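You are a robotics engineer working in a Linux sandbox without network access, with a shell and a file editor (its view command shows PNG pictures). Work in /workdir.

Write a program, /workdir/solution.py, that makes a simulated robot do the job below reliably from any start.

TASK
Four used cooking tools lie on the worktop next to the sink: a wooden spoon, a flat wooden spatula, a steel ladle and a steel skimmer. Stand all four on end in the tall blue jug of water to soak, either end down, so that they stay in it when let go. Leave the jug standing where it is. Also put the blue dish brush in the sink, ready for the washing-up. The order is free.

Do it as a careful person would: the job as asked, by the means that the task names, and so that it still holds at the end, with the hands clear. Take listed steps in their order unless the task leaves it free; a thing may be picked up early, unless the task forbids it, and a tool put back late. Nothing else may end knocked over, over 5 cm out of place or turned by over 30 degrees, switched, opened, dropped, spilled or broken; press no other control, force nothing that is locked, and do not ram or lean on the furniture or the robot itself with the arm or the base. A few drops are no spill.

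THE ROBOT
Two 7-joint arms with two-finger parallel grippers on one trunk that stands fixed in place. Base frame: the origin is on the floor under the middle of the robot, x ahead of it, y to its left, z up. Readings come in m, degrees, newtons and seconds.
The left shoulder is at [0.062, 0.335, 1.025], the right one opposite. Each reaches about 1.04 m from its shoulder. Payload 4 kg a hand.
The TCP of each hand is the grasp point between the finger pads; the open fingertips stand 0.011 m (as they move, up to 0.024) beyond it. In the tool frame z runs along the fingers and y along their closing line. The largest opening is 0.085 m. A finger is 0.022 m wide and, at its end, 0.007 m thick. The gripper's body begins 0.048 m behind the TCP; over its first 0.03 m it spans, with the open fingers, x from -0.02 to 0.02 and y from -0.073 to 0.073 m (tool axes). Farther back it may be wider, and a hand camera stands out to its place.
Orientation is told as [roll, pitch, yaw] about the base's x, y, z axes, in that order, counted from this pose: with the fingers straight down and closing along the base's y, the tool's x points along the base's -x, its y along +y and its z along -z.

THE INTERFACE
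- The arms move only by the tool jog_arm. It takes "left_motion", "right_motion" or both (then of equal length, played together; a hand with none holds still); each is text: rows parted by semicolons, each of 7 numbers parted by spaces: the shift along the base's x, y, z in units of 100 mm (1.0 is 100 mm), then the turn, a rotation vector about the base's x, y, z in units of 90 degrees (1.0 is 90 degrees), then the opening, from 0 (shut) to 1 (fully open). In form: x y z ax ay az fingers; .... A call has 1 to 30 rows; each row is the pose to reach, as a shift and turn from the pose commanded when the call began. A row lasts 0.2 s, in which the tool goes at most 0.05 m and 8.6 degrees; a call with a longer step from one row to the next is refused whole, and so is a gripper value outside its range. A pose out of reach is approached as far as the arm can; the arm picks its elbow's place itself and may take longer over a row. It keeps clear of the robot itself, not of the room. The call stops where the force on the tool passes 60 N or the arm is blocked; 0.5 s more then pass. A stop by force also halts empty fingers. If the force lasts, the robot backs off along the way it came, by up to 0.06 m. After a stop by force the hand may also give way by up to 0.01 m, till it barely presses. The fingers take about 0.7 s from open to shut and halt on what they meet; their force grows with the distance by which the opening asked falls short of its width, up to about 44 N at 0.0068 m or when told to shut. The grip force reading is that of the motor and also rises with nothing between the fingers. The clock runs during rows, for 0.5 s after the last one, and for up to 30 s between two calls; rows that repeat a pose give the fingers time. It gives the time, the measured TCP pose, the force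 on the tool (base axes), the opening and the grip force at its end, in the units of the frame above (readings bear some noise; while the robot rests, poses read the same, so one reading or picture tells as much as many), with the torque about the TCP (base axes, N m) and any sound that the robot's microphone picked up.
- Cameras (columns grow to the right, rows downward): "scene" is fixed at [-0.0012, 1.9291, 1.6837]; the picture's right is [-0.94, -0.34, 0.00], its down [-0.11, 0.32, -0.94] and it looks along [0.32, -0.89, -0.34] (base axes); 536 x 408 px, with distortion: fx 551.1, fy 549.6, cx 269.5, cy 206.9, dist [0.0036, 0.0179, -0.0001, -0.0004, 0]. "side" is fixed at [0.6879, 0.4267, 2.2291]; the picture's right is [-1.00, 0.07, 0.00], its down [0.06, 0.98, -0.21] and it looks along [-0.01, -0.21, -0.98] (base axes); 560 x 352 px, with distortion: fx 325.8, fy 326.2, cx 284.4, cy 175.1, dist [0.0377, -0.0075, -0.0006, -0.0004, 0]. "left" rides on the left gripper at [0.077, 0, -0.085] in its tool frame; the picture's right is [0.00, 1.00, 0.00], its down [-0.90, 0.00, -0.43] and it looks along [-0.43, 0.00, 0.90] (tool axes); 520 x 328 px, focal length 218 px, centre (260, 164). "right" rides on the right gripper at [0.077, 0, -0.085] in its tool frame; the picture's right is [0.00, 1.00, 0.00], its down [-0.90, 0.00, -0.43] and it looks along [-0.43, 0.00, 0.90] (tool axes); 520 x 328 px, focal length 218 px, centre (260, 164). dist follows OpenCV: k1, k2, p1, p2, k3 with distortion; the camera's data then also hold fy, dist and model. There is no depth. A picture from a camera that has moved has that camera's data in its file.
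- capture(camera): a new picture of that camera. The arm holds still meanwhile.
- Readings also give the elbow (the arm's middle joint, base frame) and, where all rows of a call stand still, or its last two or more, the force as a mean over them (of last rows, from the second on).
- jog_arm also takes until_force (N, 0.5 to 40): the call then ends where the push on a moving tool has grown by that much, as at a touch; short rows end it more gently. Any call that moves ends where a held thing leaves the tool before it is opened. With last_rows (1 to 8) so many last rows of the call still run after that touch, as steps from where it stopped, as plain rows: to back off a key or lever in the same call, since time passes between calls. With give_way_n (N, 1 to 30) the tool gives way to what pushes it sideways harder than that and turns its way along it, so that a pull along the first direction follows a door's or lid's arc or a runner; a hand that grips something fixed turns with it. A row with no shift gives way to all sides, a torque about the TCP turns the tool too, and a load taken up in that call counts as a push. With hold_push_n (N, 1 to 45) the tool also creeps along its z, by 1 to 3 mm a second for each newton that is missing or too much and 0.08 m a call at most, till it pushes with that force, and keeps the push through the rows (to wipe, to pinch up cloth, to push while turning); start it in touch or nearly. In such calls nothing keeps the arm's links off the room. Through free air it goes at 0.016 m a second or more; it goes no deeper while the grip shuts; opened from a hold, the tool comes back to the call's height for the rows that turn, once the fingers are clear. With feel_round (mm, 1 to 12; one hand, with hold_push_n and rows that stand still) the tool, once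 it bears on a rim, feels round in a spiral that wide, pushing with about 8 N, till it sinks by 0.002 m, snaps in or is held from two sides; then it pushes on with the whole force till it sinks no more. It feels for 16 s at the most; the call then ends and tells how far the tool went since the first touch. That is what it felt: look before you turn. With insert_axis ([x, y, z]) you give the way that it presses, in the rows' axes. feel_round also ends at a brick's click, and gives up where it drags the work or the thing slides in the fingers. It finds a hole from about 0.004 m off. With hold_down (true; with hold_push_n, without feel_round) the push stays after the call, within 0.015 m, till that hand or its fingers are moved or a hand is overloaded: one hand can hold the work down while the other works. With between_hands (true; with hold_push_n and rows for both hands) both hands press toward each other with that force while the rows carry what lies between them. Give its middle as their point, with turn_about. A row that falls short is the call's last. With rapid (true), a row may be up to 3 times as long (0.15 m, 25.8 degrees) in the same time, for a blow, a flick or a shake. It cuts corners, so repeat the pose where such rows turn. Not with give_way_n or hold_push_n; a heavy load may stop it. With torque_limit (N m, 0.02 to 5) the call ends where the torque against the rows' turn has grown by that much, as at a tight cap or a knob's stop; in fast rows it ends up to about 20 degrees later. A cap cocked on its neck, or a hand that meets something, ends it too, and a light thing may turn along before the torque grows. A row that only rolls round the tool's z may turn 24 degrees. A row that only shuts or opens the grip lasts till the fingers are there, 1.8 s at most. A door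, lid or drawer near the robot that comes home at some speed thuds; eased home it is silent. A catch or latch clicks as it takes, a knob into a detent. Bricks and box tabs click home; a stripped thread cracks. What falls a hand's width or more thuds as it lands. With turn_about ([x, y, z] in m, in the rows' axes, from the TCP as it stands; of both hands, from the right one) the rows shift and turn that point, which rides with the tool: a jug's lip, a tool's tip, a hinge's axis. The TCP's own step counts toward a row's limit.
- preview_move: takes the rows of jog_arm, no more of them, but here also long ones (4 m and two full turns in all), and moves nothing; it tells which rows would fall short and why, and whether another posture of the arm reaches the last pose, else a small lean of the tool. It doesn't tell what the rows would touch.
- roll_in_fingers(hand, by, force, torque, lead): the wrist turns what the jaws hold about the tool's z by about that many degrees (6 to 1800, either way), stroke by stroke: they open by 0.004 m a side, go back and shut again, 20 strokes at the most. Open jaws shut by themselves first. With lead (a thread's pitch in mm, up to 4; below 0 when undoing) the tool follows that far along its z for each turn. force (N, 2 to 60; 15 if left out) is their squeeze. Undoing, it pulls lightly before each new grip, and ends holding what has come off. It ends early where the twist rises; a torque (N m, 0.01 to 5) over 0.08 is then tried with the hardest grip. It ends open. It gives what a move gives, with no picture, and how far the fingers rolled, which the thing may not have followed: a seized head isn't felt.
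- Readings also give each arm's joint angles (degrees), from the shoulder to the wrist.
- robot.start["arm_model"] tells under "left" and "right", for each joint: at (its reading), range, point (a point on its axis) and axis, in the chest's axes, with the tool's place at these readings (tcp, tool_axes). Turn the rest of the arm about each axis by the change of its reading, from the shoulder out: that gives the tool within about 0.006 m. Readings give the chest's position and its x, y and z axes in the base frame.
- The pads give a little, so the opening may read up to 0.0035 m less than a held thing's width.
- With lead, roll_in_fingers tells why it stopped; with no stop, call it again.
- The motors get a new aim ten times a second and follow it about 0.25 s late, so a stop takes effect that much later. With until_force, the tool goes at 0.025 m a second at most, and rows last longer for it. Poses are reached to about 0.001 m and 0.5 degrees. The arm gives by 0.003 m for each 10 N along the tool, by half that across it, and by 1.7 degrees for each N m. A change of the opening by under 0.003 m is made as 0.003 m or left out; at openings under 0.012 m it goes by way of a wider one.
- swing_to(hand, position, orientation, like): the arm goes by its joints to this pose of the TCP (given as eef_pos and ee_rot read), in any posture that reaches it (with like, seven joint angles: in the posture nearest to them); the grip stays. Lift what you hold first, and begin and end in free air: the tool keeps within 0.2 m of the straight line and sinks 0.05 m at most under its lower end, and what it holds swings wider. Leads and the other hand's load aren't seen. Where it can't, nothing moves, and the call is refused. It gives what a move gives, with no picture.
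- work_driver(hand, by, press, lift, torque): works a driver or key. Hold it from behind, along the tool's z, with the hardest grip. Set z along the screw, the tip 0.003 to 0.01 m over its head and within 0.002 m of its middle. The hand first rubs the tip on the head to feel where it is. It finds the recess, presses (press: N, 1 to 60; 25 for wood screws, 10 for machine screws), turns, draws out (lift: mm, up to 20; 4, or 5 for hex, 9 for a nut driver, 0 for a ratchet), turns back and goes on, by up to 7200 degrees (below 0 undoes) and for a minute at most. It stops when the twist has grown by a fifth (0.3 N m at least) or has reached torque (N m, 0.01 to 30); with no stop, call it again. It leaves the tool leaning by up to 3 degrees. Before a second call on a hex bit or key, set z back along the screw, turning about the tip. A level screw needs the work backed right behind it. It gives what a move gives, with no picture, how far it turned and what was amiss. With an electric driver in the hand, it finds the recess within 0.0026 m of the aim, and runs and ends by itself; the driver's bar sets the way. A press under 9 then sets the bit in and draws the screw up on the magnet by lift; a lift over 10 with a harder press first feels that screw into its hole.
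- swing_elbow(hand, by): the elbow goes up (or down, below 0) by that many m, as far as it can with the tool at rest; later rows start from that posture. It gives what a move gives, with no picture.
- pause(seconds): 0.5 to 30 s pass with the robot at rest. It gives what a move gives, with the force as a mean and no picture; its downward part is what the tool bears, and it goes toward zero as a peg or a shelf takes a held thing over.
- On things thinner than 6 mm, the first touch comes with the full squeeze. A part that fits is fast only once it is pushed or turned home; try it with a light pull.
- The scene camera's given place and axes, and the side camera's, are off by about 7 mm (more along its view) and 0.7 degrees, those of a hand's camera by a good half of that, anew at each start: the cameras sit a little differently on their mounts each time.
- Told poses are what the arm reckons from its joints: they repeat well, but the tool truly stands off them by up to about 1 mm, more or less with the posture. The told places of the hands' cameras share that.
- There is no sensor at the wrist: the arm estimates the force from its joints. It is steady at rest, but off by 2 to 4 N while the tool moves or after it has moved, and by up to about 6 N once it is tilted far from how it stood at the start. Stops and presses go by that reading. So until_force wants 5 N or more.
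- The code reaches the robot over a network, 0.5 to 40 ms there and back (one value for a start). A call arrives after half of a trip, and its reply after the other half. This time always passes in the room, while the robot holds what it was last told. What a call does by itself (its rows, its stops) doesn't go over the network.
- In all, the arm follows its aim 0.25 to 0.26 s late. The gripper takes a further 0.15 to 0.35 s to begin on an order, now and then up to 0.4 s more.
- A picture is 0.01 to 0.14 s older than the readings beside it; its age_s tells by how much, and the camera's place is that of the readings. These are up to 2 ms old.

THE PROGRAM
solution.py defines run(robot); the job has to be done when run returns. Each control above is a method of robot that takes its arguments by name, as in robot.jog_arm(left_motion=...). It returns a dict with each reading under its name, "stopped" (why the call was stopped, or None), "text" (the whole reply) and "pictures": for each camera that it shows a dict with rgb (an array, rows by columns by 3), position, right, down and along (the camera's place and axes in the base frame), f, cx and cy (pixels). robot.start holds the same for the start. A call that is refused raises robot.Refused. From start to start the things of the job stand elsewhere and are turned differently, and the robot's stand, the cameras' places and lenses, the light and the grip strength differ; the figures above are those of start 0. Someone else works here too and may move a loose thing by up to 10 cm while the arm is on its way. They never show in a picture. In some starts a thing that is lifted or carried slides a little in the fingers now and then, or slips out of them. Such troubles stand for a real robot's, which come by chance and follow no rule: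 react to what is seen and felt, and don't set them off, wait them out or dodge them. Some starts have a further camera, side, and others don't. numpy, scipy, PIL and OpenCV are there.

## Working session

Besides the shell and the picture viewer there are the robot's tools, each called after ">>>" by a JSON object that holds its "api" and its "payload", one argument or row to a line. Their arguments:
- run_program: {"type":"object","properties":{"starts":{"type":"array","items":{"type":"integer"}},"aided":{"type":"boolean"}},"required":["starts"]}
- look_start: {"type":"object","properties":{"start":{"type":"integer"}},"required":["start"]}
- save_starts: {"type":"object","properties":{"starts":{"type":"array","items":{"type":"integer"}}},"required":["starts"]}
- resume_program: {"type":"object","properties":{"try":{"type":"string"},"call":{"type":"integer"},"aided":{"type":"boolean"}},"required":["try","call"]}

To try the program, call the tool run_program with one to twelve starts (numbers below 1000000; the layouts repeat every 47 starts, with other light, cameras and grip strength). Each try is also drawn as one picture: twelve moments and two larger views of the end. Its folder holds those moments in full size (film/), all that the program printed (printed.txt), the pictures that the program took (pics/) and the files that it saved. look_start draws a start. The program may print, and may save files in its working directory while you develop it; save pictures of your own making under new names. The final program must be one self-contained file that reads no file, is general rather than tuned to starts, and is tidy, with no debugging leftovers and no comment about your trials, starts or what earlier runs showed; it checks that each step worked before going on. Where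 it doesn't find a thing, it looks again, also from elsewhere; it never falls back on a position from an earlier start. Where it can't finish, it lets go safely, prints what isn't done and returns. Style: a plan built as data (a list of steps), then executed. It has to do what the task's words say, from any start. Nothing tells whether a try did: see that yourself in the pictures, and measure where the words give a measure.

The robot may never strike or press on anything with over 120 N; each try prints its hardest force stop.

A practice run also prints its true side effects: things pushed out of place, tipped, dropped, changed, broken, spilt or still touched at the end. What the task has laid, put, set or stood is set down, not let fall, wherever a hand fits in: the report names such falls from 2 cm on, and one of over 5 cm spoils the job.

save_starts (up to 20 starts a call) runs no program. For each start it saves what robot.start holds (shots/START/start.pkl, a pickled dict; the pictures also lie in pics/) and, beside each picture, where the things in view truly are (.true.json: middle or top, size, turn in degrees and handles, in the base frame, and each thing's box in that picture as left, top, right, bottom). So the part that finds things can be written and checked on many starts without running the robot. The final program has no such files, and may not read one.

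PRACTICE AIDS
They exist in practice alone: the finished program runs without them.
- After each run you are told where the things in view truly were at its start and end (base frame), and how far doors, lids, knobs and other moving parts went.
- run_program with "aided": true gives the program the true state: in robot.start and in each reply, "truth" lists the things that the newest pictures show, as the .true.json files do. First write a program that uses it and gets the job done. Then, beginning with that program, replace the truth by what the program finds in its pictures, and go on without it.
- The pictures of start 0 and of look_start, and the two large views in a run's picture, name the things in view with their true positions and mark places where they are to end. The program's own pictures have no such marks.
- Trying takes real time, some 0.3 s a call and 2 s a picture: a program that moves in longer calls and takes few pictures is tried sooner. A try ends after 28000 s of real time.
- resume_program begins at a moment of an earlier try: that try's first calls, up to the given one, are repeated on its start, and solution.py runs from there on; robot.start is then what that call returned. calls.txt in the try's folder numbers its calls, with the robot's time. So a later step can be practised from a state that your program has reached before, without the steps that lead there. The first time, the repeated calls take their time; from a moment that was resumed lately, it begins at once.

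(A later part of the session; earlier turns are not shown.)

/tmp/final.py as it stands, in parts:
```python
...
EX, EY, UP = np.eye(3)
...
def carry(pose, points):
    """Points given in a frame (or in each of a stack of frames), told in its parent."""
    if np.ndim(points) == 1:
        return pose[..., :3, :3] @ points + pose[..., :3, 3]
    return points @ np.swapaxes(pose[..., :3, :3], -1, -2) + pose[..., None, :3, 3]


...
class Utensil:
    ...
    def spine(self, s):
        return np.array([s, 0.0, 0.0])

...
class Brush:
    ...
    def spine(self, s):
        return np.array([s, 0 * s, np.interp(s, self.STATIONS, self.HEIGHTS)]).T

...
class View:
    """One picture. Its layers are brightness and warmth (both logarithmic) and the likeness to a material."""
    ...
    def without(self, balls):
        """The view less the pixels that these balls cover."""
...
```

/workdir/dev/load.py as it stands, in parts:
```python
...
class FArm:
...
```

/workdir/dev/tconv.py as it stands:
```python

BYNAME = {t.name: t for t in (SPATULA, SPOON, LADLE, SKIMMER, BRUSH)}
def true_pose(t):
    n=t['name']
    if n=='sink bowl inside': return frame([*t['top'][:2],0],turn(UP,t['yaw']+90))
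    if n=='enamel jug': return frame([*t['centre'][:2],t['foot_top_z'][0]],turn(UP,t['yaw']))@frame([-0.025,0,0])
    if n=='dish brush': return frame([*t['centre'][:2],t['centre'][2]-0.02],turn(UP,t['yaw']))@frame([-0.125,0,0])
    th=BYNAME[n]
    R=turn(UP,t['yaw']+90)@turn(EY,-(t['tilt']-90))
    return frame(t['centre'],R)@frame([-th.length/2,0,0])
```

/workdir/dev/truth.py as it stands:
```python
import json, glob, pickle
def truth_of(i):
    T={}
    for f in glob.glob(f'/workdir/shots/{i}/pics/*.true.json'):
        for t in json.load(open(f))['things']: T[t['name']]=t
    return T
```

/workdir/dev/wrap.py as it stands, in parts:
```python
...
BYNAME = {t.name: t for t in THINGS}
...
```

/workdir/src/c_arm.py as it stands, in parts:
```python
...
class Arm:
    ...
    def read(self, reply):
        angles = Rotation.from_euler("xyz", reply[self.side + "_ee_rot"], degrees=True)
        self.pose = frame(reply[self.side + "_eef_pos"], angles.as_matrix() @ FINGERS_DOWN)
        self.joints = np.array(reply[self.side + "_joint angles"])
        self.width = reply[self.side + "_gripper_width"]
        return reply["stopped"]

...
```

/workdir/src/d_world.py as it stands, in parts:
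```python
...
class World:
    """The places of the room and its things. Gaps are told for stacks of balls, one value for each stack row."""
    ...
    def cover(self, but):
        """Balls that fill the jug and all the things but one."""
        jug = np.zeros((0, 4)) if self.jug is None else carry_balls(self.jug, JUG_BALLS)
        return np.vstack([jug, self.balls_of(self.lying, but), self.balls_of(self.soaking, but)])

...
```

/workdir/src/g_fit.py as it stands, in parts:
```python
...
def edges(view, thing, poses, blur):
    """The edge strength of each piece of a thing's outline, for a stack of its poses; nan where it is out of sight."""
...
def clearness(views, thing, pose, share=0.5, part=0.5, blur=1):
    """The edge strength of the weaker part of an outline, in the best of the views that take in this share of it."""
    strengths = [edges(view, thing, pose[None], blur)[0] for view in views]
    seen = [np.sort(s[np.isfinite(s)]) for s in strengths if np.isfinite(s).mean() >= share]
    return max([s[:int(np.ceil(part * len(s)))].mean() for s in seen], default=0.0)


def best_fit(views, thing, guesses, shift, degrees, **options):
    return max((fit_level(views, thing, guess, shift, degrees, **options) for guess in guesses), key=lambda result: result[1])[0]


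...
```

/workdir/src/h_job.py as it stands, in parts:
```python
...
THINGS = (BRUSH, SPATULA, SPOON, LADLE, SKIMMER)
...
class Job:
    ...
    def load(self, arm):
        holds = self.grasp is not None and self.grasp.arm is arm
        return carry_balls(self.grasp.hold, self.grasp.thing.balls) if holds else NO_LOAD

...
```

```bash
cd /workdir && cat src/e_plan.py
```

```text
# ---------------------------------------------------------------- planning

NO_LOAD = np.zeros((0, 4))
LIFT = 0.045


@dataclass
class Grasp:
    arm: Arm
    thing: object
    pose: np.ndarray      # the TCP as the fingers shut
    hold: np.ndarray      # the thing in the hand's frame
    opening: float
    floor_gap: float      # the lowest fingertip corner over the worktop
    way: tuple            # station, flip, pitch, roll, skew
    cost: float
    onward: tuple = ()    # TCP poses that are to follow the lift


def make_grasp(arm, thing, place, way):
    """The grasp at a station along the handle, with the hand pitched along it, rolled about it and skewed across it."""
    station, flip, pitch, roll, skew = way
    line = unit(place[:3, 0] * [1, 1, 0])
    x = turn(UP, skew) @ line * flip
    axes = np.c_[x, np.cross(x, UP), -UP] @ turn(EX, roll) @ turn(EY, pitch)
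    contact = carry(place, thing.spine(station))
    width = thing.handle_width
    slack = 0.026 if thing is BRUSH else 0.02
    opening = min(0.085, (width + 0.022 * abs(np.sin(np.radians(skew)))) / np.cos(np.radians(skew)) + slack)
    shut = fingertip_reach(width)
    droop = max(0.011 * abs(axes[2, 0]) + (w / 2 + 0.007) * abs(axes[2, 1]) + (shut - fingertip_reach(w)) * axes[2, 2]
                for w in np.linspace(width, opening, 4))
    room = contact[2] - WORKTOP - droop
    bite = min(0.014 if thing is BRUSH else 0.008, (room - 0.0008) / -axes[2, 2])
    pose = frame(contact + axes[:, 2] * (bite - shut), axes)
    aligned = frame(contact) @ frame([0, 0, 0], turn(UP, skew)) @ frame(-contact) @ place
    if thing is BRUSH:
        cost = (abs(station - 0.14) / 0.05) ** 2 + (pitch / 35) ** 2 + (roll / 15) ** 2 + (skew / 20) ** 2
        cost += 4 * max(0.0, 1 - bite / 0.008) + 100 * (bite < 0.002)
    else:
        play = np.clip((contact[2] - WORKTOP - 0.001) / 0.003, 0.3, 2.5)
        cost = abs(station - thing.neck + 0.017) / 0.05 + (pitch / 8 / max(play, 0.7)) ** 2 + (roll / 4 / play) ** 2 + (skew / 12) ** 2
    return Grasp(arm, thing, pose, np.linalg.inv(pose) @ aligned, opening, room + bite * axes[2, 2], way, cost + 0.2 * (flip < 0))


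def back_off(pose, distance):
    return shifted(pose, -distance * pose[:3, 2])


def lifted(arm, pose, height):
    """A pose higher up, drawn toward the shoulder as far as the arm's length demands."""
    inward = unit((arm.shoulder - pose[:3, 3]) * [1, 1, 0])
    for pull in np.arange(0.0, 0.2, 0.005):
        result = shifted(pose, height * UP + pull * inward)
        if arm.extension(result) < min(arm.STRETCH - 0.003, max(arm.extension(pose), 0.715)):
            break
    return result


def upright(hold, yaw):
    """The axes of a held tool that stands on its loop while the fingers point along this bearing."""
    back = heading(yaw) * np.sign(hold[2, 2])
    return np.c_[UP, np.cross(back, UP), back]


class Planner:
    """Chooses grasps, places and ways that the arms reach and that keep clear of the room."""

    def __init__(self, world, arms):
        self.world, self.arms = world, arms

    def postures(self, arm, poses):
        """Joint angles for each of the poses that lead on smoothly from where the arm stands, or None."""
        stages, cost, last = [], np.zeros(1), arm.joints[None]
        for pose in poses:
            options, strain = arm.postures(pose)
            if not len(options):
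                return None
            steps = np.abs(last[:, None] - options)
            effort = ((steps / 70) ** 2).sum(-1) + 1e3 * (steps.max(-1) > 80) if stages else ((steps / 130) ** 2).sum(-1)
            total = cost[:, None] + effort
            stages.append((options, total.argmin(0)))
            cost, last = total.min(0) + strain / np.sqrt(len(poses)), options
        for pick in [i for i in np.argsort(cost) if cost[i] < 1e3][:6]:
            chain = []
            for options, before in stages[::-1]:
                chain.insert(0, options[pick])
                pick = before[pick]
            if self.world.gap(link_balls(arm, *arm.forward(np.array(chain)))).min() > 0.03:
                return np.array(chain)
        return None

    def reaches(self, arm, poses):
        return self.postures(arm, poses) is not None

    def hand_gap(self, poses, opening, but=None):
        """The least gap of the hand; its fingertips may come down to the furniture."""
        poses = np.array(poses)
        return min(self.world.gap(ride(poses, hand_balls(opening)), but).min(),
                   self.world.loose_gap(ride(poses, finger_balls(opening)), but).min() + 0.004)

    def grasp_is_free(self, grasp):
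        arm, pose = grasp.arm, grasp.pose
        if arm.extension(pose) > arm.STRETCH - 0.005:
            return False
        poses = [lifted(arm, pose, 0.05), lifted(arm, pose, 0.025), pose]
        if self.hand_gap(poses, grasp.opening, grasp.thing) < 0.006:
            return False
        own = carry_balls(pose @ grasp.hold, grasp.thing.balls)
        if gap_to_balls(ride(pose[None], hand_balls(grasp.opening)), own)[0] < 0.003:
            return False
        if grasp.way[4] and not self.may_swivel(grasp):
            return False
        return self.reaches(arm, poses)

    def may_swivel(self, grasp):
        """Whether the thing has room to turn into line as the fingers shut on it askew."""
        sweep = between(self.world.lying[grasp.thing], grasp.pose @ grasp.hold, 1.0, 8.0)
        balls = ride(np.array([shifted(pose, 0.02 * UP) for pose in sweep]), grasp.thing.balls)
        return self.world.gap(balls, grasp.thing).min() > 0.003

    def nearest_arm(self, point):
        return min(self.arms, key=lambda arm: np.linalg.norm(arm.shoulder - point))

    def finishers(self, thing):
        """The arms that may take a thing to its goal."""
        return self.arms if thing is BRUSH else [self.nearest_arm(self.world.jug[:3, 3])]

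    def grasps(self, arms, thing, place, ways, limit):
        """The free grasps among the ways, the soundest first."""
        options = [make_grasp(arm, thing, place, way) for way in ways for arm in arms]
        options = [g for g in options if g.cost < limit and g.arm.extension(g.pose) < g.arm.STRETCH]
        for grasp in options:
            grasp.cost += 30 * max(0.0, grasp.arm.extension(grasp.pose) - 0.7)
        return (g for g in sorted(options, key=lambda g: g.cost) if self.grasp_is_free(g))

    # -- ways through the air

    def robot_gap(self, arm, balls):
        """Gaps from the trunk and from the other arm."""
        other = next(a for a in self.arms if a is not arm)
        limbs = np.vstack([link_balls(other, *other.forward(other.joints[None]))[0], carry_balls(other.pose, hand_balls(other.width)),
                           beads(other.shoulder, other.shoulder - 0.28 * UP, 0.06)])
        return np.minimum(gap_to_boxes(balls[..., :3], balls[..., 3], TRUNK), gap_to_balls(balls, limbs))

    def body_gap(self, arm, joints, load):
        """Gaps of the arm, its hand and its load from everything, for rows of joint angles."""
        elbows, poses = arm.forward(joints)
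        riders = ride(poses, np.vstack([hand_balls(arm.width), finger_balls(arm.width)[::3], load]))
        balls = np.concatenate([riders, link_balls(arm, elbows, poses)], 1)
        column = beads(arm.shoulder + 0.05 * UP, arm.shoulder - 0.28 * UP, 0.06)
        return np.minimum.reduce([self.world.gap(balls), self.robot_gap(arm, balls), gap_to_balls(riders, column)])

    def is_clear(self, arm, corners, load):
        """Whether straight joint moves between these postures keep clear of everything, and carry a load steadily."""
        path = np.vstack([np.linspace(a, b, int(np.abs(b - a).max() / 4) + 2) for a, b in zip(corners, corners[1:])])
        ends = path[[0, -1]]
        if len(load):
            poses = arm.forward(path)[1]
            up = poses[:, 2, :3]
            sway = np.linalg.norm(up - up[0], axis=1) + np.linalg.norm(up - up[-1], axis=1) - np.linalg.norm(up[-1] - up[0])
            if sway.max() > 0.45 or not self.over_furniture(poses[:, :3, 3]):
                return False
        from_ends = np.abs(path[:, None] - ends).max(-1)
        wanted = np.minimum(0.02 if len(load) else 0.035, (self.body_gap(arm, ends, load) - 0.004 + 0.0005 * from_ends).min(1))
        return all((self.body_gap(arm, path[k::4], load) > wanted[k::4]).all() for k in range(min(4, len(path))))

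    def route(self, arm, goal, load):
        """Postures between which straight joint moves lead clear of everything to the goal, or None."""
        start = arm.joints
        if self.is_clear(arm, [start, goal], load):
            return [goal]
        random = np.random.default_rng(0)
        for spread in np.repeat([4, 8, 15, 25, 40], 40):
            shares = np.sort(random.uniform(0, 1, random.integers(1, 3)))
            detour = random.normal(0, spread, 7) * [0.6, 0.6, 0.4, 0.8, 0.5, 1, 0.5] - spread * np.eye(7)[1]
            vias = np.clip(start + np.outer(shares, goal - start) + detour, arm.limits[:, 0] + 12, arm.limits[:, 1] - 5)
            if self.is_clear(arm, [start, *vias, goal], load):
                return [*vias, goal]
        return None

    def is_roomy(self, arm, poses, load):
        """Whether straight moves through these TCP poses keep the shut hand and its load clear of everything."""
        path = np.array([poses[0]] + [p for a, b in zip(poses, poses[1:]) for p in between(a, b, 0.02, 6.0)])
        balls = ride(path, np.vstack([hand_balls(0.012), load]))
        gaps = self.world.gap(balls)
        return gaps.min() > min(0.02, gaps[0] - 0.003) and arm.extension(path).min() > 0.3

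    def over_furniture(self, points):
        """Whether a load on this path stays over the worktop or the sink, as far as its ends do."""
        x, y = self.world.local(points).T[:2]
        inside = np.minimum(x - FRONT_EDGE, y - END_EDGE)
        return inside.min() > min(0.05, inside[0] - 0.02, inside[-1] - 0.02)

    def vantage(self, arm, target, distance, axes):
        """A pose near these axes from which the empty hand's camera sees the target, or None."""
        sideways = unit(np.cross(target - arm.shoulder, UP))
        sight = unit(CAMERA_AXES @ [0.0, -0.15, 1.0])
        for tilt, farther in itertools.product((0, 10, -10, 20, 30, 40, 50), (0.0, 0.05, 0.1)):
            leaning = turn(sideways, tilt) @ axes
            pose = frame(target - leaning @ (CAMERA_PLACE + (distance + farther) * sight), leaning)
            joints = self.postures(arm, [pose])
            if joints is not None and self.body_gap(arm, joints, NO_LOAD)[0] > 0.03:
                return pose
        return None

    # -- into the jug

    def raising(self, arm, tool, start, hold):
        """TCP poses that swing a lifted tool upright, low over the worktop, to where the camera sees the jug; or None."""
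        world, load, jug = self.world, carry_balls(hold, tool.balls), self.world.jug[:3, 3]
        options = []
        for x, y, askew in itertools.product(np.arange(-0.18, 0.13, 0.04), np.arange(-0.88, -0.35, 0.04), range(-40, 41, 10)):
            spot = world.spot(x, y, WORKTOP + 0.04)
            yaw = bearing(spot - arm.shoulder) + askew
            pose = frame(spot, upright(hold, yaw)) @ np.linalg.inv(hold)
            aside = abs(wrap(bearing(jug - carry(pose, CAMERA_PLACE)) - yaw))
            distance = np.linalg.norm((jug - spot)[:2])
            if distance > 0.17 and 0.33 < arm.extension(pose) < 0.7:
                swing = wrap(yaw - bearing((start @ hold)[:3, 0]))
                cost = 4 * np.linalg.norm((spot - start[:3, 3])[:2]) + 2 * abs(distance - 0.27) + (askew / 60) ** 2 + (swing / 150) ** 2
                options.append((cost + min(((aside - 36) / 7) ** 2, 3) + 8 * max(0.0, -0.1 - x, -0.8 - y), swing, pose))
        for _, swing, stand in sorted(options, key=lambda option: option[0])[:60:2]:
            tilting = difference(start, frame(stand[:3, 3], turn(UP, -swing) @ stand[:3, :3]))[1]
            for clearance in (0.04, 0.07):
                poses = [start]
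                for share in np.linspace(0, 1, 7)[1:]:
                    pose = frame(start[:3, 3] + share * (stand - start)[:3, 3],
                                 turn(UP, share * swing) @ Rotation.from_rotvec(share * tilting).as_matrix() @ start[:3, :3])
                    poses.append(shifted(pose, (WORKTOP + clearance - carry(pose, load[:, :3])[:, 2].min()) * UP))
                if self.is_roomy(arm, poses, load) and self.reaches(arm, poses[::2]):
                    return poses[1:]
        return None

    def insertion(self, arm, tool, hold, blocked=(), quick=False):
        """TCP poses that bring a tool to the jug, lower it in loop first and lean it on the rim; None if there are none."""
        floor = self.world.jug[:3, 3] + JUG_FLOOR * UP
        away = bearing(floor - arm.shoulder)
        taken = [bearing(pose[:3, 0]) for pose in self.world.soaking.values()] + 2 * list(blocked)
        from_hand = np.linalg.inv(hold)
        options = []
        for side, approach, lean, tip_in in itertools.product(range(-100, 101, 20), range(-45, 46, 15), (21, 17, 12, 7), (0, 7, 14)):
            if abs(side - approach) > 75:
                continue
            toward, forward = heading(away + side), np.cross(heading(away), UP)
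            tilts = [turn(forward, tip_in), turn(forward, tip_in), turn(forward, tip_in / 3),
                     turn(np.cross(UP, toward), 3), turn(np.cross(UP, toward), lean)]
            entry = floor - 0.008 * toward + (JUG_RIM + 0.015) * UP
            tips = [entry - 0.12 * heading(away) + 0.01 * UP, entry, floor - 0.02 * toward + 0.09 * UP,
                    floor - 0.028 * toward, floor - 0.028 * toward]
            axes = upright(hold, away + approach)
            poses = np.array([frame(tip, tilt @ axes) @ from_hand for tip, tilt in zip(tips, tilts)])
            stretch = arm.extension(poses).max()
            if stretch < arm.STRETCH - 0.004:
                crowding = sum(max(0.0, 1 - abs(wrap(away + side - other)) / 45) for other in taken)
                cost = ((abs(side) - 20) / 60) ** 2 + (approach / 60) ** 2 + ((side - approach) / 90) ** 2 + 3 * crowding
                options.append((cost + ((21 - lean) / 8) ** 2 + tip_in / 20 + 20 * max(0.0, stretch - 0.71), poses))
        best, least = None, np.inf
        for cost, poses in sorted(options, key=lambda option: option[0]):
            if cost >= least or (quick and best is not None):
                break
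            cost += self.insertion_risk(tool, hold, poses)
            if cost < least and self.reaches(arm, poses):
                best, least = poses, cost
        return best

    def way_up(self, arm, goal, load):
        """TCP poses for straight moves that take an upright tool up and round to the goal, or None."""
        shift, spin = difference(arm.pose, goal)
        inward = unit((arm.shoulder - goal[:3, 3]) * [1, 1, 0])
        for share, pull in itertools.product((0.5, 0.2), (0.0, 0.04, 0.08)):
            via = frame(arm.pose[:3, 3] + shift * [share, share, 0.6] + pull * inward,
                        Rotation.from_rotvec(share * spin).as_matrix() @ arm.pose[:3, :3])
            if self.is_roomy(arm, [arm.pose, via, goal], load):
                return [via, goal]
        return None

    def insertion_risk(self, thing, hold, poses):
        """A cost for passing near the jug, the wall and the tools that already stand in it."""
        world = self.world
        path = np.array([poses[0]] + [p for a, b in zip(poses, poses[1:]) for p in between(a, b, 0.025, 7.0)])
        hand = ride(np.array([*path, back_off(poses[-1], 0.04)]), np.vstack([hand_balls(0.03), finger_balls(0.02)]))
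        tool = ride(path @ hold, thing.balls)
        firm = min(world.jug_gap(hand).min() - 0.003, world.jug_gap(tool).min() + 0.003,
                   world.furniture_gap(hand).min() - 0.01, world.furniture_gap(tool[:, 8:]).min() - 0.006)
        if firm < 0:
            return np.inf
        nearness = [max(0.0, 1 - firm / 0.008), max(0.0, 1 - world.soaking_gap(hand).min() / 0.015),
                    max(0.0, 1 - world.soaking_gap(tool[:-2]).min() / 0.008), max(0.0, -world.soaking_gap(tool[-2:]).min() / 0.008)]
        return np.dot([1.0, 2.0, 1.0, 0.5], np.square(nearness))

    # -- into the sink, or onto the worktop

    def sink_placement(self, arm, hold):
        """TCP poses over the sink and on its floor that lay the brush down; None if there are none."""
        options = []
        for x, y, yaw, tilt in itertools.product(np.linspace(-0.1, 0.1, 7), np.linspace(-0.13, 0.13, 7), range(0, 360, 15), (0, 7, -7, 14, -14)):
            ends = np.abs([x, y]) + np.abs(heading(float(yaw))[:2]) * BRUSH.length / 2
            spare = (np.array(SINK_HALF) - 0.045 - ends).min()
            if spare > 0:
                rise = abs(np.sin(np.radians(tilt))) * BRUSH.length / 2
                place = self.world.kitchen @ frame([x, y, SINK_FLOOR + rise], turn(UP, yaw) @ turn(EY, tilt)) @ frame([-BRUSH.length / 2, 0, 0])
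                pose = place @ np.linalg.inv(hold)
                if arm.extension(pose) < arm.STRETCH - 0.005:
                    askew = wrap(bearing(pose[:3, 0] + pose[:3, 2] * [1, 1, 0]) - bearing(pose[:3, 3] - arm.shoulder))
                    options.append((abs(tilt) / 5 + (askew / 120) ** 2 - 10 * min(spare, 0.03) + 30 * max(0.0, arm.extension(pose) - 0.7), pose))
        for _, pose in sorted(options, key=lambda option: option[0]):
            if self.hand_gap([pose], 0.05) < 0.012:
                continue
            poses = [lifted(arm, pose, height) for height in (0.22, 0.15, 0.08, 0.03)] + [pose]
            if (self.hand_gap(poses[:-1], 0.05) > 0.02 and self.world.gap(ride(np.array(poses[:-1]) @ hold, BRUSH.balls)).min() > 0.02
                    and self.reaches(arm, poses)):
                return np.array(poses)
        return None

    def way_on(self, grasp):
        """The first poses after the lift, if the thing can be taken to its goal from this grasp; else None."""
        arm, thing, hold = grasp.arm, grasp.thing, grasp.hold
        if thing is BRUSH:
            return None if self.sink_placement(arm, hold) is None else ()
        if self.insertion(arm, thing, hold, quick=True) is None:
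            return None
        with self.world.lacking(thing):
            return self.raising(arm, thing, lifted(arm, grasp.pose, LIFT), hold)

    def final_move(self, thing, place, limit):
        """The soundest grasp from which the thing can go straight to its goal, or None."""
        if thing is BRUSH:
            ways = itertools.product((0.11, 0.14, 0.165), (1, -1), range(0, 51, 10), range(-24, 25, 8), (0, 15, -15))
        else:
            ways = itertools.product([thing.neck - 0.017], [1], range(-15, 16, 5), range(-12, 13, 4), [0])
        failures = dict.fromkeys(self.arms, 0)
        for grasp in self.grasps(self.finishers(thing), thing, place, ways, limit):
            if failures[grasp.arm] < 5:
                grasp.onward = self.way_on(grasp)
                if grasp.onward is not None:
                    return grasp
                failures[grasp.arm] += 1
        return None

    def relay_grasps(self, thing):
        """A few free grasps for each arm at each station along the handle, the soundest first."""
        stations = (0.05, 0.08, 0.11, 0.14, 0.165) if thing is BRUSH else (0.055, 0.1, 0.15, 0.19, thing.neck - 0.017)
        found = []
        for arm, station in itertools.product(self.arms, stations):
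            ways = itertools.product([station], (1, -1), range(0, 56, 5 if thing is BRUSH else 10), range(-24, 25, 8), range(-60, 61, 15))
            found += itertools.islice(self.grasps([arm], thing, self.world.lying[thing], ways, 60), 3)
        return sorted(found, key=lambda grasp: grasp.cost)

    def relay_place(self, grasp):
        """A place where this grasp can lay the thing down handily for the final move, or None."""
        world, thing, arm = self.world, grasp.thing, grasp.arm
        held = grasp.pose @ grasp.hold
        middle = carry(held, thing.spine(thing.length / 2)) * [1, 1, 0]
        options = []
        for x, y, yaw in itertools.product(np.arange(-0.22, 0.2, 0.04), np.arange(-0.9, -0.3, 0.04), range(-120, 121, 20)):
            spot = world.spot(x, y, 0)
            move = frame(spot, turn(UP, yaw)) @ frame(-middle)
            pose, place = move @ grasp.pose, move @ held
            neck = carry(place, thing.spine(0.14 if thing is BRUSH else thing.neck))
            distance = min(np.linalg.norm((neck - a.shoulder)[:2]) for a in self.finishers(thing))
            if arm.extension(pose) < arm.STRETCH - 0.01 and world.over_worktop(carry(place, thing.balls[:, :3]), 0.035).all():
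                options.append((np.linalg.norm(spot - middle) + abs(yaw) / 300 + 4 * max(0.0, distance - 0.64), pose, place))
        tried = 0
        for _, pose, place in sorted(options, key=lambda option: option[0]):
            balls = carry_balls(place, thing.balls)[None]
            poses = [lifted(arm, pose, 0.05), pose]
            if (world.lying_gap(balls, thing)[0] > 0.025 and world.jug_gap(balls)[0] > 0.05
                    and self.hand_gap(poses, grasp.opening, thing) > 0.006 and self.reaches(arm, poses)):
                if self.final_move(thing, place, 1.5) is not None:
                    return place
                tried += 1
                if tried > 12:
                    break
        return None

    def next_move(self, thing):
        """A grasp, and the place at which to lay the thing down again if it cannot yet go to its goal."""
        grasp = self.final_move(thing, self.world.lying[thing], 5.0 if thing is BRUSH else 1.5)
        if grasp is not None:
            return grasp, None
        for grasp in self.relay_grasps(thing):
            place = self.relay_place(grasp)
            if place is not None:
                return grasp, place
        raise NoWay("there is no way to take the %s" % thing.name)
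```

```bash
cd /workdir && ls runs | tail -8; cat runs/012_start9/log.txt | cut -c1-170 | head -90
```

```text
010_start9
011_start2
012_start0
012_start1
012_start17
012_start4
012_start5
012_start9
  10    24 p4     kitchen [ 0.8 -5.5  0.1] 2.3s
  10    24 p4     jug [-3.6  5.4  1. ] c0.61
  18    38 p8     jug [-1.1  1.5  1. ] c0.64
  18    38 p8     lying brush search [2. 2. 0.] yaw-0 tilt0 c0.65 1.6s
  18    38 p8     lying spatula search [ 0. -2.  2.] yaw0 tilt89 c0.55 2.0s
  18    38 p8     lying spoon search [ 1. -1. -1.] yaw-0 tilt91 c0.51 1.8s
  18    38 p8     lying ladle search [-1. -0.  0.] yaw1 tilt90 c0.37 2.3s
  18    38 p8     lying skimmer search [ 1. -1.  0.] yaw1 tilt90 c0.33 2.5s
  18    38 p8     move brush right [0.14 1.   0.   0.   0.  ]  0.3s
  20    56 p9     lying brush search [1. 2. 0.] yaw0 tilt0 c0.58 0.7s
  20    56 p9     move brush right [0.14 1.   0.   0.   0.  ]  0.3s
  23    61 p10    lying brush  [4. 2. 0.] yaw0 tilt0 c0.41 0.0s
  27    68 p10    taken w 0.018 51.2
  33    94 p10    felt [-0. -0. 17.] [-1.2, 0.5, 3.7]
  39   108 p11    in sink [ 1. -2.  0.] yaw1 tilt0 c0.35
  39   108 p11  advance brush True
  39   108 p11    move spatula right [0.22 1.   0.   0.   0.  ]  0.2s
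  41   112 p12    lying spatula search [ 1. -1.  2.] yaw-0 tilt89 c0.61 0.8s
  41   112 p12    move spatula right [0.22 1.   0.   0.   0.  ]  0.2s
  44   117 p13    lying spatula  [ 1. -0.  2.] yaw-0 tilt89 c0.45 0.1s
  46   122 p13    felt [-0. -0.  6.] [-1.6, 1.5, 4.9]
  48   125 p13    taken w 0.012 51.8
  51   132 p14    hold [0. 1. 2.] yaw52 tilt180 -> [-1.  1.  2.] yaw52 tilt180
  51   132 p14    jug [-1.8  2.1  1. ] c0.57
  51   132 p14    insertion az-72 lean17 risk0.0 0.2s
  55   136 p15    hold [-4.  0.  1.] yaw75 tilt179 -> [-0.  0.  1.] yaw75 tilt179
  59   152 p15    felt [-1.  1.  8.] [-7.7, 0.3, 1.1]
  62   160 p15    inserted True [-59.  13.  -5. 115.   4. -22.  -9.]
  65   163 p16    soaking spatula [ 1. -1.  7.] yaw-6 tilt157 az-78
  65   163 p16  advance spatula True
  65   163 p16    move ladle right [0.22 1.   0.   0.   0.  ]  0.2s
  68   171 p17    lying ladle search [0. 0. 0.] yaw1 tilt90 c0.36 1.2s
  68   171 p17    move ladle right [0.22 1.   0.   0.   0.  ]  0.2s
  71   176 p18    lying ladle  [-1.  0.  0.] yaw1 tilt90 c0.40 0.1s
  75   183 p18    taken w 0.012 51.6
  78   188 p19    hold [ 1.  1. -0.] yaw-90 tilt180 -> [ 1.  1. -0.] yaw-90 tilt180
  78   188 p19    jug None 
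  78   188 p19    insertion az-132 lean17 risk0.0 0.6s
  82   192 p20    hold [1. 0. 0.] yaw-14 tilt180 -> [-0.  0.  0.] yaw-14 tilt180
  86   209 p20    felt [-1. -0.  8.] [-9.4, 3.1, 1.0]
  89   216 p20    inserted True [ -27.   23.    0.  109.  108.   55. -147.]
  93   226 p21    soaking ladle [-0. -1.  4.] yaw34 tilt158 az-127
  93   226 p21    soaking spatula [0. 0. 5.] yaw-3 tilt158 az-73
  93   226 p21  advance ladle True
  93   226 p21    move skimmer right [0.22 1.   0.   0.   0.  ]  0.2s
  96   234 p22    lying skimmer search [ 0. -1.  0.] yaw0 tilt90 c0.38 1.0s
  96   234 p22    move skimmer right [0.22 1.   0.   0.   0.  ]  0.2s
  99   239 p23    lying skimmer  [ 1. -1.  0.] yaw0 tilt90 c0.40 0.1s
 101   244 p23    felt [ 0. -0.  6.] [-0.8, 0.5, 3.4]
 103   248 p23    taken w 0.012 52.4
 105   249 p23     stop jog_arm stopped in row 6 (right hand): the held thing left the tool; the commanded pose is now the
 105   249 p23  TROUBLE in advance the skimmer slipped out of the fingers
 106   251 p23  SEARCH skimmer
 115   266 p27    jug [-1.8  1.8  1. ] c0.52
 115   266 p27    lying skimmer search [ 1. -3.  0.] yaw0 tilt90 c0.26 2.1s
 115   266 p27    move skimmer right [0.22 1.   0.   0.   0.  ]  0.2s
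 118   276 p28    lying skimmer search [ 1. -2.  0.] yaw0 tilt90 c0.38 1.1s
 118   276 p28    move skimmer right [0.22 1.   0.   0.   0.  ]  0.2s
 121   280 p29    lying skimmer  [ 1. -2.  0.] yaw1 tilt90 c0.27 0.1s
 123   285 p29    felt [-1. -0.  6.] [-1.1, 1.7, 3.3]
 125   289 p29    taken w 0.012 51.5
 128   294 p30    hold [ 0.  0. -1.] yaw-78 tilt180 -> [ 0.  0. -1.] yaw-78 tilt180
 128   294 p30    jug None 
 128   294 p30    insertion az8 lean12 risk2.2 2.5s
 132   300 p31    hold [-4.  1. -1.] yaw-59 tilt180 -> [ 1.  1. -1.] yaw-59 tilt180
 136   316 p31    felt [ 0. -0. 11.] [-5.4, -1.8, 1.0]
 139   323 p31    inserted True [ -58.   25.   31.  106. -107.   71.  132.]
 143   333 p32    soaking skimmer None 
 143   333 p32    soaking spatula None 
 143   333 p32    soaking ladle [ 0. -6. 10.] yaw23 tilt158 az-122
 145   338 p33    soaking skimmer None 
 145   338 p33    soaking spatula [ 2. -4.  7.] yaw-31 tilt157 az-56
 145   338 p33    soaking ladle [-3. -5. 11.] yaw54 tilt158 az-153
 145   338 p33    route 3 [-73.  20.  25. 109.  84. -75. -54.] [   6.   21.   25.  108.   89.   58. -127.] False 0.1s
 149   348 p34    soaking skimmer [-11.  38.  45.] yaw61 tilt161 az-74
 149   348 p34    soaking spatula [ 0. -9.  0.] yaw10 tilt157 az-97
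 149   348 p34    soaking ladle [-0. -2.  5.] yaw41 tilt158 az-140
 149   348 p34  advance skimmer True
 149   348 p34    move spoon right [0.21 1.   0.   0.   0.  ]  0.3s
 152   359 p35    lying spoon search [ 1. -1. -1.] yaw0 tilt91 c0.40 0.9s
 152   359 p35    move spoon right [0.21 1.   0.   0.   0.  ]  0.2s
 155   364 p36    lying spoon  None  0.1s
 155   364 p36  TROUBLE in advance the wooden spoon has been moved
 155   364 p36    move spoon right [0.21 1.   0.   0.   0.  ]  0.3s
 158   367 p37    lying spoon search [ 1. -1. -1.] yaw0 tilt91 c0.41 0.9s
 158   367 p37    move spoon right [0.21 1.   0.   0.   0.  ]  0.2s
 161   372 p38    lying spoon  None  0.1s
 161   372 p38  TROUBLE in advance the wooden spoon has been moved
 161   372 p38    move spoon right [0.21 1.   0.   0.   0.  ]  0.3s
 164   376 p39    lying spoon search [ 1. -1. -1.] yaw0 tilt91 c0.40 1.0s
```

```bash
cd /workdir && cat > dev/hov.py <<'EOF'
exec(open('/workdir/dev/load.py').read())
def world_of(r):
    w=World(); W=r['world']; w.kitchen,w.jug,w.clutter=W['kitchen'],W['jug'],W['clutter']
    w.lying={BYNAME[n]:p for n,p in W['lying'].items()}; w.soaking={BYNAME[n]:p for n,p in W['soaking'].items()}; return w
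def cap(f):
    r=pickle.load(open(f,'rb')); (cam,pic),=r['pictures'].items(); a=FArm(cam); a.pose,a.width=r['poses'][cam]; a.mount=r['mounts'][cam]
    v=View(pic,a); v.rgb=pic['rgb']; v.truth=r['truth']; v.file=f; v.r=r
    th=[t for t in THINGS if f.endswith(t.name.split()[-1]+'.pkl')]
    return v,world_of(r),(th[0] if th else None)
EOF
cat > /tmp/t.py <<'EOF'
exec(open('/workdir/dev/hov.py').read())
ims=[]
for f in sorted(glob.glob('/workdir/runs/012_*/cap_*hover*.pkl')):
    v,w,th=cap(f); P=w.lying[th]; vv=v.without(w.cover(th))
    Q=best_fit([vv],th,[P],(0.012,0.004),1.5)
    s=edges(vv,th,Q[None],1)[0]
    print(f[14:],'share %.2f'%np.isfinite(s).mean(),[round(float(clearness([vv],th,Q,0.1,0.5,b)),2) for b in (1,2,3,4)],[round(float(clearness([vv],th,P,0.1,0.5,b)),2) for b in (1,2,3,4)],np.round(1000*P[:3,:3].T@carry(Q-P,th.spine(0.21)),1), 'truth',np.round(1000*(np.array(v.truth[th.name]['centre'])-carry(P,th.length/2*EX))))
EOF
python3 /tmp/t.py
```

```text
012_start0/cap_010_hover_brush.pkl share 0.70 [0.0, 0.0, 0.0, 0.0] [0.0, 0.0, 0.0, 0.0] [-37.7   9.7  -0. ] truth [-83. -42.  20.]
012_start0/cap_012_hover_brush.pkl share 1.00 [0.32, 0.58, 0.69, 0.74] [0.3, 0.58, 0.69, 0.73] [-2.  -0.1  0. ] truth [-0. -1. 20.]
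012_start0/cap_014_hover_brush.pkl share 1.00 [0.35, 0.6, 0.7, 0.74] [0.32, 0.56, 0.69, 0.74] [-2.  -0.3  0. ] truth [-0. -0. 20.]
012_start0/cap_017_hover_ladle.pkl share 0.92 [0.33, 0.38, 0.4, 0.39] [0.32, 0.39, 0.4, 0.39] [ 0.1 -0.3  0. ] truth [ 0. -2.  0.]
012_start0/cap_022_hover_spatula.pkl share 0.41 [0.61, 0.73, 0.77, 0.77] [0.6, 0.68, 0.72, 0.74] [-1.8  1.   0. ] truth [1. 1. 2.]
012_start0/cap_075_hover_skimmer.pkl share 0.92 [0.46, 0.5, 0.48, 0.44] [0.32, 0.43, 0.47, 0.45] [-1.2 -0.8  0. ] truth [ 3. -0.  0.]
012_start0/cap_080_hover_spoon.pkl share 0.94 [0.41, 0.46, 0.48, 0.49] [0.28, 0.35, 0.39, 0.42] [-4.   0.3  0. ] truth [-1. -4. -1.]
012_start0/cap_086_hover_spoon.pkl share 0.94 [0.27, 0.37, 0.42, 0.45] [0.25, 0.36, 0.42, 0.44] [1.1 0.  0. ] truth [ 2.  2. -1.]
012_start0/cap_088_hover_spoon.pkl share 0.94 [0.25, 0.35, 0.4, 0.43] [0.25, 0.35, 0.41, 0.43] [ 0.3 -0.1  0. ] truth [ 2.  1. -1.]
012_start0/cap_090_hover_spoon.pkl share 0.94 [0.25, 0.35, 0.4, 0.43] [0.24, 0.35, 0.4, 0.43] [ 0.5 -0.3  0. ] truth [ 2.  1. -1.]
012_start0/cap_092_hover_spoon.pkl share 0.94 [0.26, 0.36, 0.41, 0.44] [0.24, 0.34, 0.4, 0.43] [ 0.2 -0.4  0. ] truth [ 2.  1. -1.]
012_start0/cap_094_hover_spoon.pkl share 0.94 [0.26, 0.36, 0.41, 0.44] [0.26, 0.36, 0.42, 0.44] [ 0.2 -0.1  0. ] truth [ 2.  1. -1.]
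012_start0/cap_096_hover_spoon.pkl share 0.94 [0.25, 0.35, 0.41, 0.43] [0.25, 0.35, 0.41, 0.43] [ 0.6 -0.3  0. ] truth [ 2.  1. -1.]
012_start0/cap_098_hover_spoon.pkl share 0.94 [0.26, 0.35, 0.4, 0.43] [0.22, 0.33, 0.39, 0.42] [ 0.  -0.5  0. ] truth [ 2.  1. -1.]
012_start0/cap_100_hover_spoon.pkl share 0.94 [0.26, 0.36, 0.41, 0.43] [0.22, 0.33, 0.39, 0.43] [ 0.  -0.4  0. ] truth [ 2.  1. -1.]
012_start0/cap_102_hover_spoon.pkl share 0.94 [0.29, 0.38, 0.43, 0.45] [0.25, 0.36, 0.41, 0.44] [ 0.  -0.4  0. ] truth [ 2.  1. -1.]
012_start0/cap_104_hover_spoon.pkl share 0.94 [0.26, 0.36, 0.42, 0.44] [0.23, 0.34, 0.4, 0.44] [ 0.1 -0.5  0. ] truth [ 3.  1. -1.]
012_start0/cap_106_hover_spoon.pkl share 0.94 [0.26, 0.36, 0.41, 0.43] [0.24, 0.34, 0.4, 0.43] [ 0.3 -0.3  0. ] truth [ 2.  1. -1.]
012_start1/cap_010_hover_brush.pkl share 0.63 [0.0, 0.0, 0.0, 0.0] [0.0, 0.0, 0.0, 0.0] [21.7 15.6  0. ] truth [-34. -49.  20.]
012_start1/cap_012_hover_brush.pkl share 0.89 [0.44, 0.65, 0.72, 0.75] [0.42, 0.64, 0.71, 0.74] [-0.3 -0.3 -0. ] truth [-2.  1. 20.]
012_start1/cap_015_hover_spatula.pkl share 0.81 [0.41, 0.53, 0.62, 0.64] [0.34, 0.55, 0.61, 0.63] [-1.7  0.5  0. ] truth [-2.  0.  2.]
012_start1/cap_020_hover_ladle.pkl share 0.96 [0.37, 0.41, 0.4, 0.37] [0.26, 0.37, 0.37, 0.37] [2.2 0.  0. ] truth [-2. -2.  0.]
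012_start1/cap_025_hover_skimmer.pkl share 0.92 [0.37, 0.41, 0.4, 0.37] [0.22, 0.31, 0.23, 0.25] [-0.2  1.4  0. ] truth [-3.  1.  0.]
012_start1/cap_030_hover_spoon.pkl share 0.71 [0.48, 0.61, 0.64, 0.66] [0.46, 0.6, 0.64, 0.66] [-0.1 -0.2  0. ] truth [-0.  1. -1.]
012_start17/cap_010_hover_brush.pkl share 1.00 [0.5, 0.64, 0.68, 0.71] [0.44, 0.59, 0.65, 0.67] [-1.7 -0.5 -0. ] truth [-7. -0. 20.]
012_start17/cap_016_hover_brush.pkl share 1.00 [0.48, 0.62, 0.67, 0.7] [0.31, 0.5, 0.6, 0.64] [-1.6 -1.4  0. ] truth [-1.  3. 20.]
012_start17/cap_019_hover_spatula.pkl share 0.78 [0.54, 0.65, 0.69, 0.7] [0.53, 0.65, 0.69, 0.7] [-0.6 -0.   0. ] truth [0. 1. 2.]
012_start17/cap_024_hover_ladle.pkl share 0.92 [0.44, 0.54, 0.55, 0.55] [0.39, 0.47, 0.48, 0.51] [ 1.2 -0.   0. ] truth [ 1. -2.  0.]
012_start17/cap_029_hover_skimmer.pkl share 0.96 [0.42, 0.42, 0.41, 0.39] [0.38, 0.43, 0.4, 0.38] [-0.4 -0.5  0. ] truth [ 2. -0.  0.]
012_start17/cap_034_hover_spoon.pkl share 0.88 [0.51, 0.62, 0.64, 0.66] [0.53, 0.64, 0.65, 0.67] [-0.4  0.   0. ] truth [ 1.  0. -1.]
012_start4/cap_010_hover_brush.pkl share 0.81 [0.57, 0.7, 0.74, 0.76] [0.45, 0.65, 0.71, 0.74] [ 1.1 -0.6  0. ] truth [-1.  4. 20.]
012_start4/cap_013_hover_spatula.pkl share 0.68 [0.53, 0.63, 0.67, 0.68] [0.46, 0.63, 0.67, 0.69] [ 0.1 -0.4  0. ] truth [-2.  1.  2.]
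012_start4/cap_018_hover_ladle.pkl share 0.94 [0.44, 0.46, 0.47, 0.47] [0.22, 0.28, 0.46, 0.46] [ 2.4 -1.8  0. ] truth [-4. -2.  0.]
012_start4/cap_023_hover_skimmer.pkl share 0.88 [0.41, 0.42, 0.43, 0.41] [0.34, 0.3, 0.37, 0.35] [-0.4  0.4  0. ] truth [-3.  1.  0.]
012_start4/cap_028_hover_spoon.pkl share 0.50 [0.68, 0.73, 0.74, 0.74] [0.66, 0.72, 0.74, 0.74] [-0.4 -0.   0. ] truth [-0.  2. -1.]
012_start4/cap_030_hover_spoon.pkl share 1.00 [0.31, 0.43, 0.53, 0.55] [0.18, 0.41, 0.49, 0.53] [ 1.  -0.8  0. ] truth [-1.  1. -1.]
012_start4/cap_032_hover_spoon.pkl share 1.00 [0.32, 0.43, 0.49, 0.56] [0.17, 0.33, 0.48, 0.52] [ 1.6 -0.7  0. ] truth [-1.  2. -1.]
012_start4/cap_034_hover_spoon.pkl share 1.00 [0.35, 0.44, 0.54, 0.55] [0.24, 0.38, 0.51, 0.54] [ 1.1 -0.7  0. ] truth [-1.  1. -1.]
012_start9/cap_010_hover_brush.pkl share 1.00 [0.41, 0.61, 0.7, 0.74] [0.4, 0.61, 0.7, 0.74] [-2.7 -0.   0. ] truth [ 1. -2. 20.]
012_start9/cap_013_hover_spatula.pkl share 0.81 [0.45, 0.59, 0.64, 0.65] [0.41, 0.6, 0.65, 0.66] [-0.8 -0.6  0. ] truth [ 1. -0.  2.]
012_start9/cap_018_hover_ladle.pkl share 0.94 [0.4, 0.48, 0.48, 0.5] [0.36, 0.46, 0.49, 0.48] [ 1.4 -0.2  0. ] truth [-0. -0.  0.]
012_start9/cap_023_hover_skimmer.pkl share 1.00 [0.4, 0.45, 0.43, 0.39] [0.37, 0.43, 0.42, 0.38] [-0.7 -0.6  0. ] truth [ 1. -1.  0.]
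012_start9/cap_029_hover_skimmer.pkl share 0.96 [0.27, 0.31, 0.3, 0.27] [0.24, 0.28, 0.27, 0.25] [-0.5 -0.3  0. ] truth [ 2. -1.  0.]
012_start9/cap_036_hover_spoon.pkl share 1.00 [0.25, 0.36, 0.41, 0.47] [0.23, 0.34, 0.4, 0.43] [ 0.3 -0.2  0. ] truth [ 2. -0. -1.]
012_start9/cap_038_hover_spoon.pkl share 1.00 [0.27, 0.37, 0.42, 0.53] [0.25, 0.35, 0.4, 0.48] [ 0.2 -0.3  0. ] truth [ 2. -0. -1.]
012_start9/cap_040_hover_spoon.pkl share 1.00 [0.26, 0.37, 0.41, 0.49] [0.25, 0.35, 0.4, 0.48] [ 0.8 -0.1  0. ] truth [ 2. -0. -1.]
012_start9/cap_042_hover_spoon.pkl share 1.00 [0.27, 0.37, 0.42, 0.5] [0.27, 0.38, 0.42, 0.5] [0.5 0.3 0. ] truth [ 1. -0. -1.]
012_start9/cap_044_hover_spoon.pkl share 1.00 [0.27, 0.37, 0.42, 0.5] [0.27, 0.38, 0.43, 0.54] [0.1 0.4 0. ] truth [ 1. -0. -1.]
012_start9/cap_046_hover_spoon.pkl share 1.00 [0.26, 0.37, 0.42, 0.44] [0.25, 0.36, 0.41, 0.44] [ 0.3 -0.2  0. ] truth [ 2. -0. -1.]
012_start9/cap_048_hover_spoon.pkl share 1.00 [0.27, 0.38, 0.42, 0.5] [0.26, 0.37, 0.42, 0.54] [ 0.7 -0.1  0. ] truth [ 2.  0. -1.]
012_start9/cap_050_hover_spoon.pkl share 1.00 [0.27, 0.37, 0.46, 0.48] [0.25, 0.36, 0.41, 0.47] [ 0.2 -0.3  0. ] truth [ 2. -0. -1.]
012_start9/cap_052_hover_spoon.pkl share 1.00 [0.27, 0.37, 0.42, 0.44] [0.26, 0.36, 0.41, 0.43] [ 0.2 -0.3  0. ] truth [ 1. -0. -1.]
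012_start9/cap_054_hover_spoon.pkl share 1.00 [0.23, 0.33, 0.38, 0.5] [0.22, 0.32, 0.37, 0.49] [ 0.6 -0.   0. ] truth [ 2. -0. -1.]
012_start9/cap_056_hover_spoon.pkl share 1.00 [0.27, 0.36, 0.41, 0.49] [0.26, 0.36, 0.41, 0.52] [ 0.5 -0.2  0. ] truth [ 1. -0. -1.]
012_start9/cap_058_hover_spoon.pkl share 1.00 [0.27, 0.37, 0.42, 0.48] [0.27, 0.37, 0.42, 0.48] [ 0.4 -0.   0. ] truth [ 1. -0. -1.]
```

```bash
cd /workdir && cat runs/012_start0/log.txt | cut -c1-170 | sed -n 1,75p; cat runs/012_start5/log.txt | cut -c1-170 | head -40
```

```text
  10    21 p4     kitchen [8.3 5.5 0.2] 2.1s
  10    21 p4     jug [  0.8   2.  -43. ] c0.75
  18    38 p8     jug [ 0.8  0.3 -3. ] c0.75
  18    38 p8     lying brush search [3. 4. 0.] yaw-0 tilt0 c0.61 1.5s
  18    38 p8     lying spatula search [-1. -3.  2.] yaw-0 tilt89 c0.65 1.9s
  18    38 p8     lying spoon search [-2. -3. -1.] yaw-0 tilt91 c0.59 1.7s
  18    38 p8     lying ladle search [1. 3. 0.] yaw-0 tilt90 c0.46 2.5s
  18    38 p8     lying skimmer search [ 0. -4.  0.] yaw-0 tilt90 c0.41 2.7s
  18    38 p8     move brush left [  0.14  -1.    10.   -16.     0.  ]  0.3s
  22    61 p9     lying brush search [-0. -1.  0.] yaw-1 tilt0 c0.66 0.8s
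  22    61 p9     move brush left [  0.14  -1.    20.   -16.   -15.  ]  0.4s
  25    66 p10     (truth: dish brush [0.838, 0.209, 0.92] -> [0.756, 0.167, 0.92] -107.0 4 )
  25    66 p10    lying brush  None  0.0s
  25    66 p10  TROUBLE in advance the dish brush has been moved
  25    66 p10    move brush left [  0.14  -1.    20.   -16.   -15.  ]  0.3s
  28    69 p11     (truth: dish brush [0.756, 0.167, 0.92] -> [0.752, 0.164, 0.92] -107.0 4 )
  28    69 p11    lying brush search [1. 0. 0.] yaw-1 tilt4 c0.56 0.7s
  28    69 p11    move brush left [0.14 1.   0.   8.   0.  ]  0.3s
  32    82 p12    lying brush  None  0.0s
  32    82 p12  TROUBLE in advance the dish brush has been moved
  32    82 p12    move brush left [0.14 1.   0.   8.   0.  ]  0.3s
  35    86 p13    lying brush search [ 0. -0.  0.] yaw-1 tilt4 c0.61 0.8s
  35    86 p13    move brush left [0.14 1.   0.   8.   0.  ]  0.3s
  38    91 p14    lying brush  [ 3. -0.  0.] yaw-1 tilt4 c0.35 0.0s
  42    98 p14    taken w 0.0185 43.8
  46   114 p14    felt [ 1. -0. 20.] [1.7, -1.5, 1.6]
  52   127 p15    in sink [ 1. -1. -0.] yaw-1 tilt4 c0.69
  52   127 p15  advance brush True
  52   127 p15  TROUBLE in advance there is no way to take the wooden spatula
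  52   127 p15    move ladle right [0.22 1.   0.   0.   0.  ]  0.2s
  56   150 p16    lying ladle search [2. 1. 0.] yaw0 tilt90 c0.36 1.0s
  56   150 p16    move ladle right [0.22 1.   0.   0.   0.  ]  0.2s
  59   155 p17    lying ladle  [2. 2. 0.] yaw0 tilt90 c0.33 0.1s
  63   162 p17    taken w 0.0118 44.1
  66   168 p18    hold [ 0. -2.  2.] yaw-45 tilt178 -> [ 2. -2.  2.] yaw-45 tilt178
  66   168 p18    jug [ 0.5  0.5 -3. ] c0.66
  66   168 p18    insertion az74 lean17 risk0.0 0.2s
  70   172 p19    hold [ 2. -2.  2.] yaw-18 tilt176 -> [ 2. -2.  2.] yaw-18 tilt176
  77   196 p19    inserted True [  45.   53.   35.   69.  118.   21. -134.]
  81   205 p20     (truth: small copper pan [1.085, -0.08, 1.318] -> [1.092, -0.08, 1.318] -102.0 0 )
  81   205 p20    soaking ladle [1. 4. 8.] yaw-21 tilt157 az67
  81   205 p20  advance ladle True
  81   205 p20    move spatula right [0.1 1.  0.  0.  0. ] relay to [-0.155 -0.97   0.902] 4.8s
  84   217 p21    lying spatula search [ 1. -1.  2.] yaw-0 tilt89 c0.67 1.0s
  84   217 p21    move spatula right [0.1 1.  0.  0.  0. ] relay to [-0.154 -0.97   0.902] 5.1s
  87   227 p22    lying spatula  [ 2. -2.  2.] yaw-0 tilt89 c0.61 0.1s
  89   232 p22    felt [1. 0. 6.] [-0.5, 0.7, -0.2]
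  91   236 p22    taken w 0.0118 44.0
  94   243 p22    felt [ 0.  1. 20.] [0.8, 0.8, -0.6]
  97   246 p22  advance spatula False
  97   246 p22    move spatula right [0.22 1.   0.   0.   0.  ]  0.4s
 100   251 p23     (truth: wooden spatula [0.557, 0.173, 0.904] -> [0.668, -0.175, 0.902] -20.0 90 )
 100   251 p23    lying spatula search None  0.8s
 100   251 p23  advance spatula False
 100   251 p23  SEARCH spatula
 108   266 p27    jug [ 0.2  0.3 -3. ] c0.60
 108   266 p27    lying spatula search [-1. -2.  0.] yaw-0 tilt90 c0.63 1.8s
 108   266 p27    move spatula right [0.22 1.   0.   0.   0.  ]  0.3s
 111   276 p28    lying spatula search None  0.8s
 111   276 p28  advance spatula False
 111   276 p28  SEARCH spatula
 119   290 p32    jug [-0.1  0.3 -3. ] c0.61
 119   290 p32    lying spatula search [-1. -2.  0.] yaw-0 tilt90 c0.62 1.8s
 119   290 p32    move spatula right [0.22 1.   0.   0.   0.  ]  0.3s
 122   299 p33    lying spatula search None  0.8s
 122   299 p33  advance spatula False
 122   299 p33  SEARCH spatula
 130   313 p37    jug [-0.1  0.  -3. ] c0.61
 130   313 p37    lying spatula search [-0. -2.  0.] yaw-0 tilt90 c0.61 1.6s
 130   313 p37    move spatula right [0.22 1.   0.   0.   0.  ]  0.3s
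 133   322 p38    lying spatula search None  0.6s
 133   322 p38  advance spatula False
 133   322 p38  SEARCH spatula
 141   335 p42    jug [-0.2 -0.1 -3. ] c0.61
 141   335 p42    lying spatula search [-1. -2.  0.] yaw-0 tilt90 c0.62 1.8s
  10    21 p4     kitchen None 2.2s
  18    35 p8     kitchen [4.7 3.7 0. ] 3.9s
  18    35 p8     jug [ 0.  -5.4  4. ] c0.75
  26    57 p12    jug [ 1.5 11.2 -4. ] c0.75
  26    57 p12    lying brush search None  1.6s
  26    57 p12    lying spatula search None  1.9s
  26    57 p12    lying spoon search None  1.9s
  26    57 p12    lying ladle search None  2.5s
  26    57 p12    lying skimmer search None  2.6s
  26    57 p12  SEARCH brush
  34    85 p16    jug None 
  34    85 p16    lying brush search None  1.5s
  36    91 p17    in sink None 
  44   106 p21    jug None 
  44   106 p21    lying brush search None  1.4s
  46   113 p22    in sink None 
  54   126 p26    jug None 
  54   126 p26    lying brush search None  1.6s
  56   133 p27    in sink None 
  56   133 p27  TROUBLE in advance the dish brush is not to be seen
  56   133 p27  SEARCH spatula
  65   154 p31    jug None 
  65   154 p31    lying spatula search None  1.8s
  68   163 p32    soaking spatula None 
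  68   163 p32    soaking spatula None 
  68   163 p32    soaking spatula None 
  68   163 p32    soaking spatula None 
  77   181 p36    jug None 
  77   181 p36    lying spatula search None  1.6s
  79   186 p37    soaking spatula None 
  79   186 p37    soaking spatula None 
  79   186 p37    soaking spatula None 
  79   186 p37    soaking spatula None 
  87   201 p41    jug None 
  87   201 p41    lying spatula search None  1.5s
  90   210 p42    soaking spatula None 
  90   210 p42    soaking spatula None 
  90   210 p42    soaking spatula None 
  90   210 p42    soaking spatula None 
  90   210 p42  TROUBLE in advance the wooden spatula is not to be seen
```

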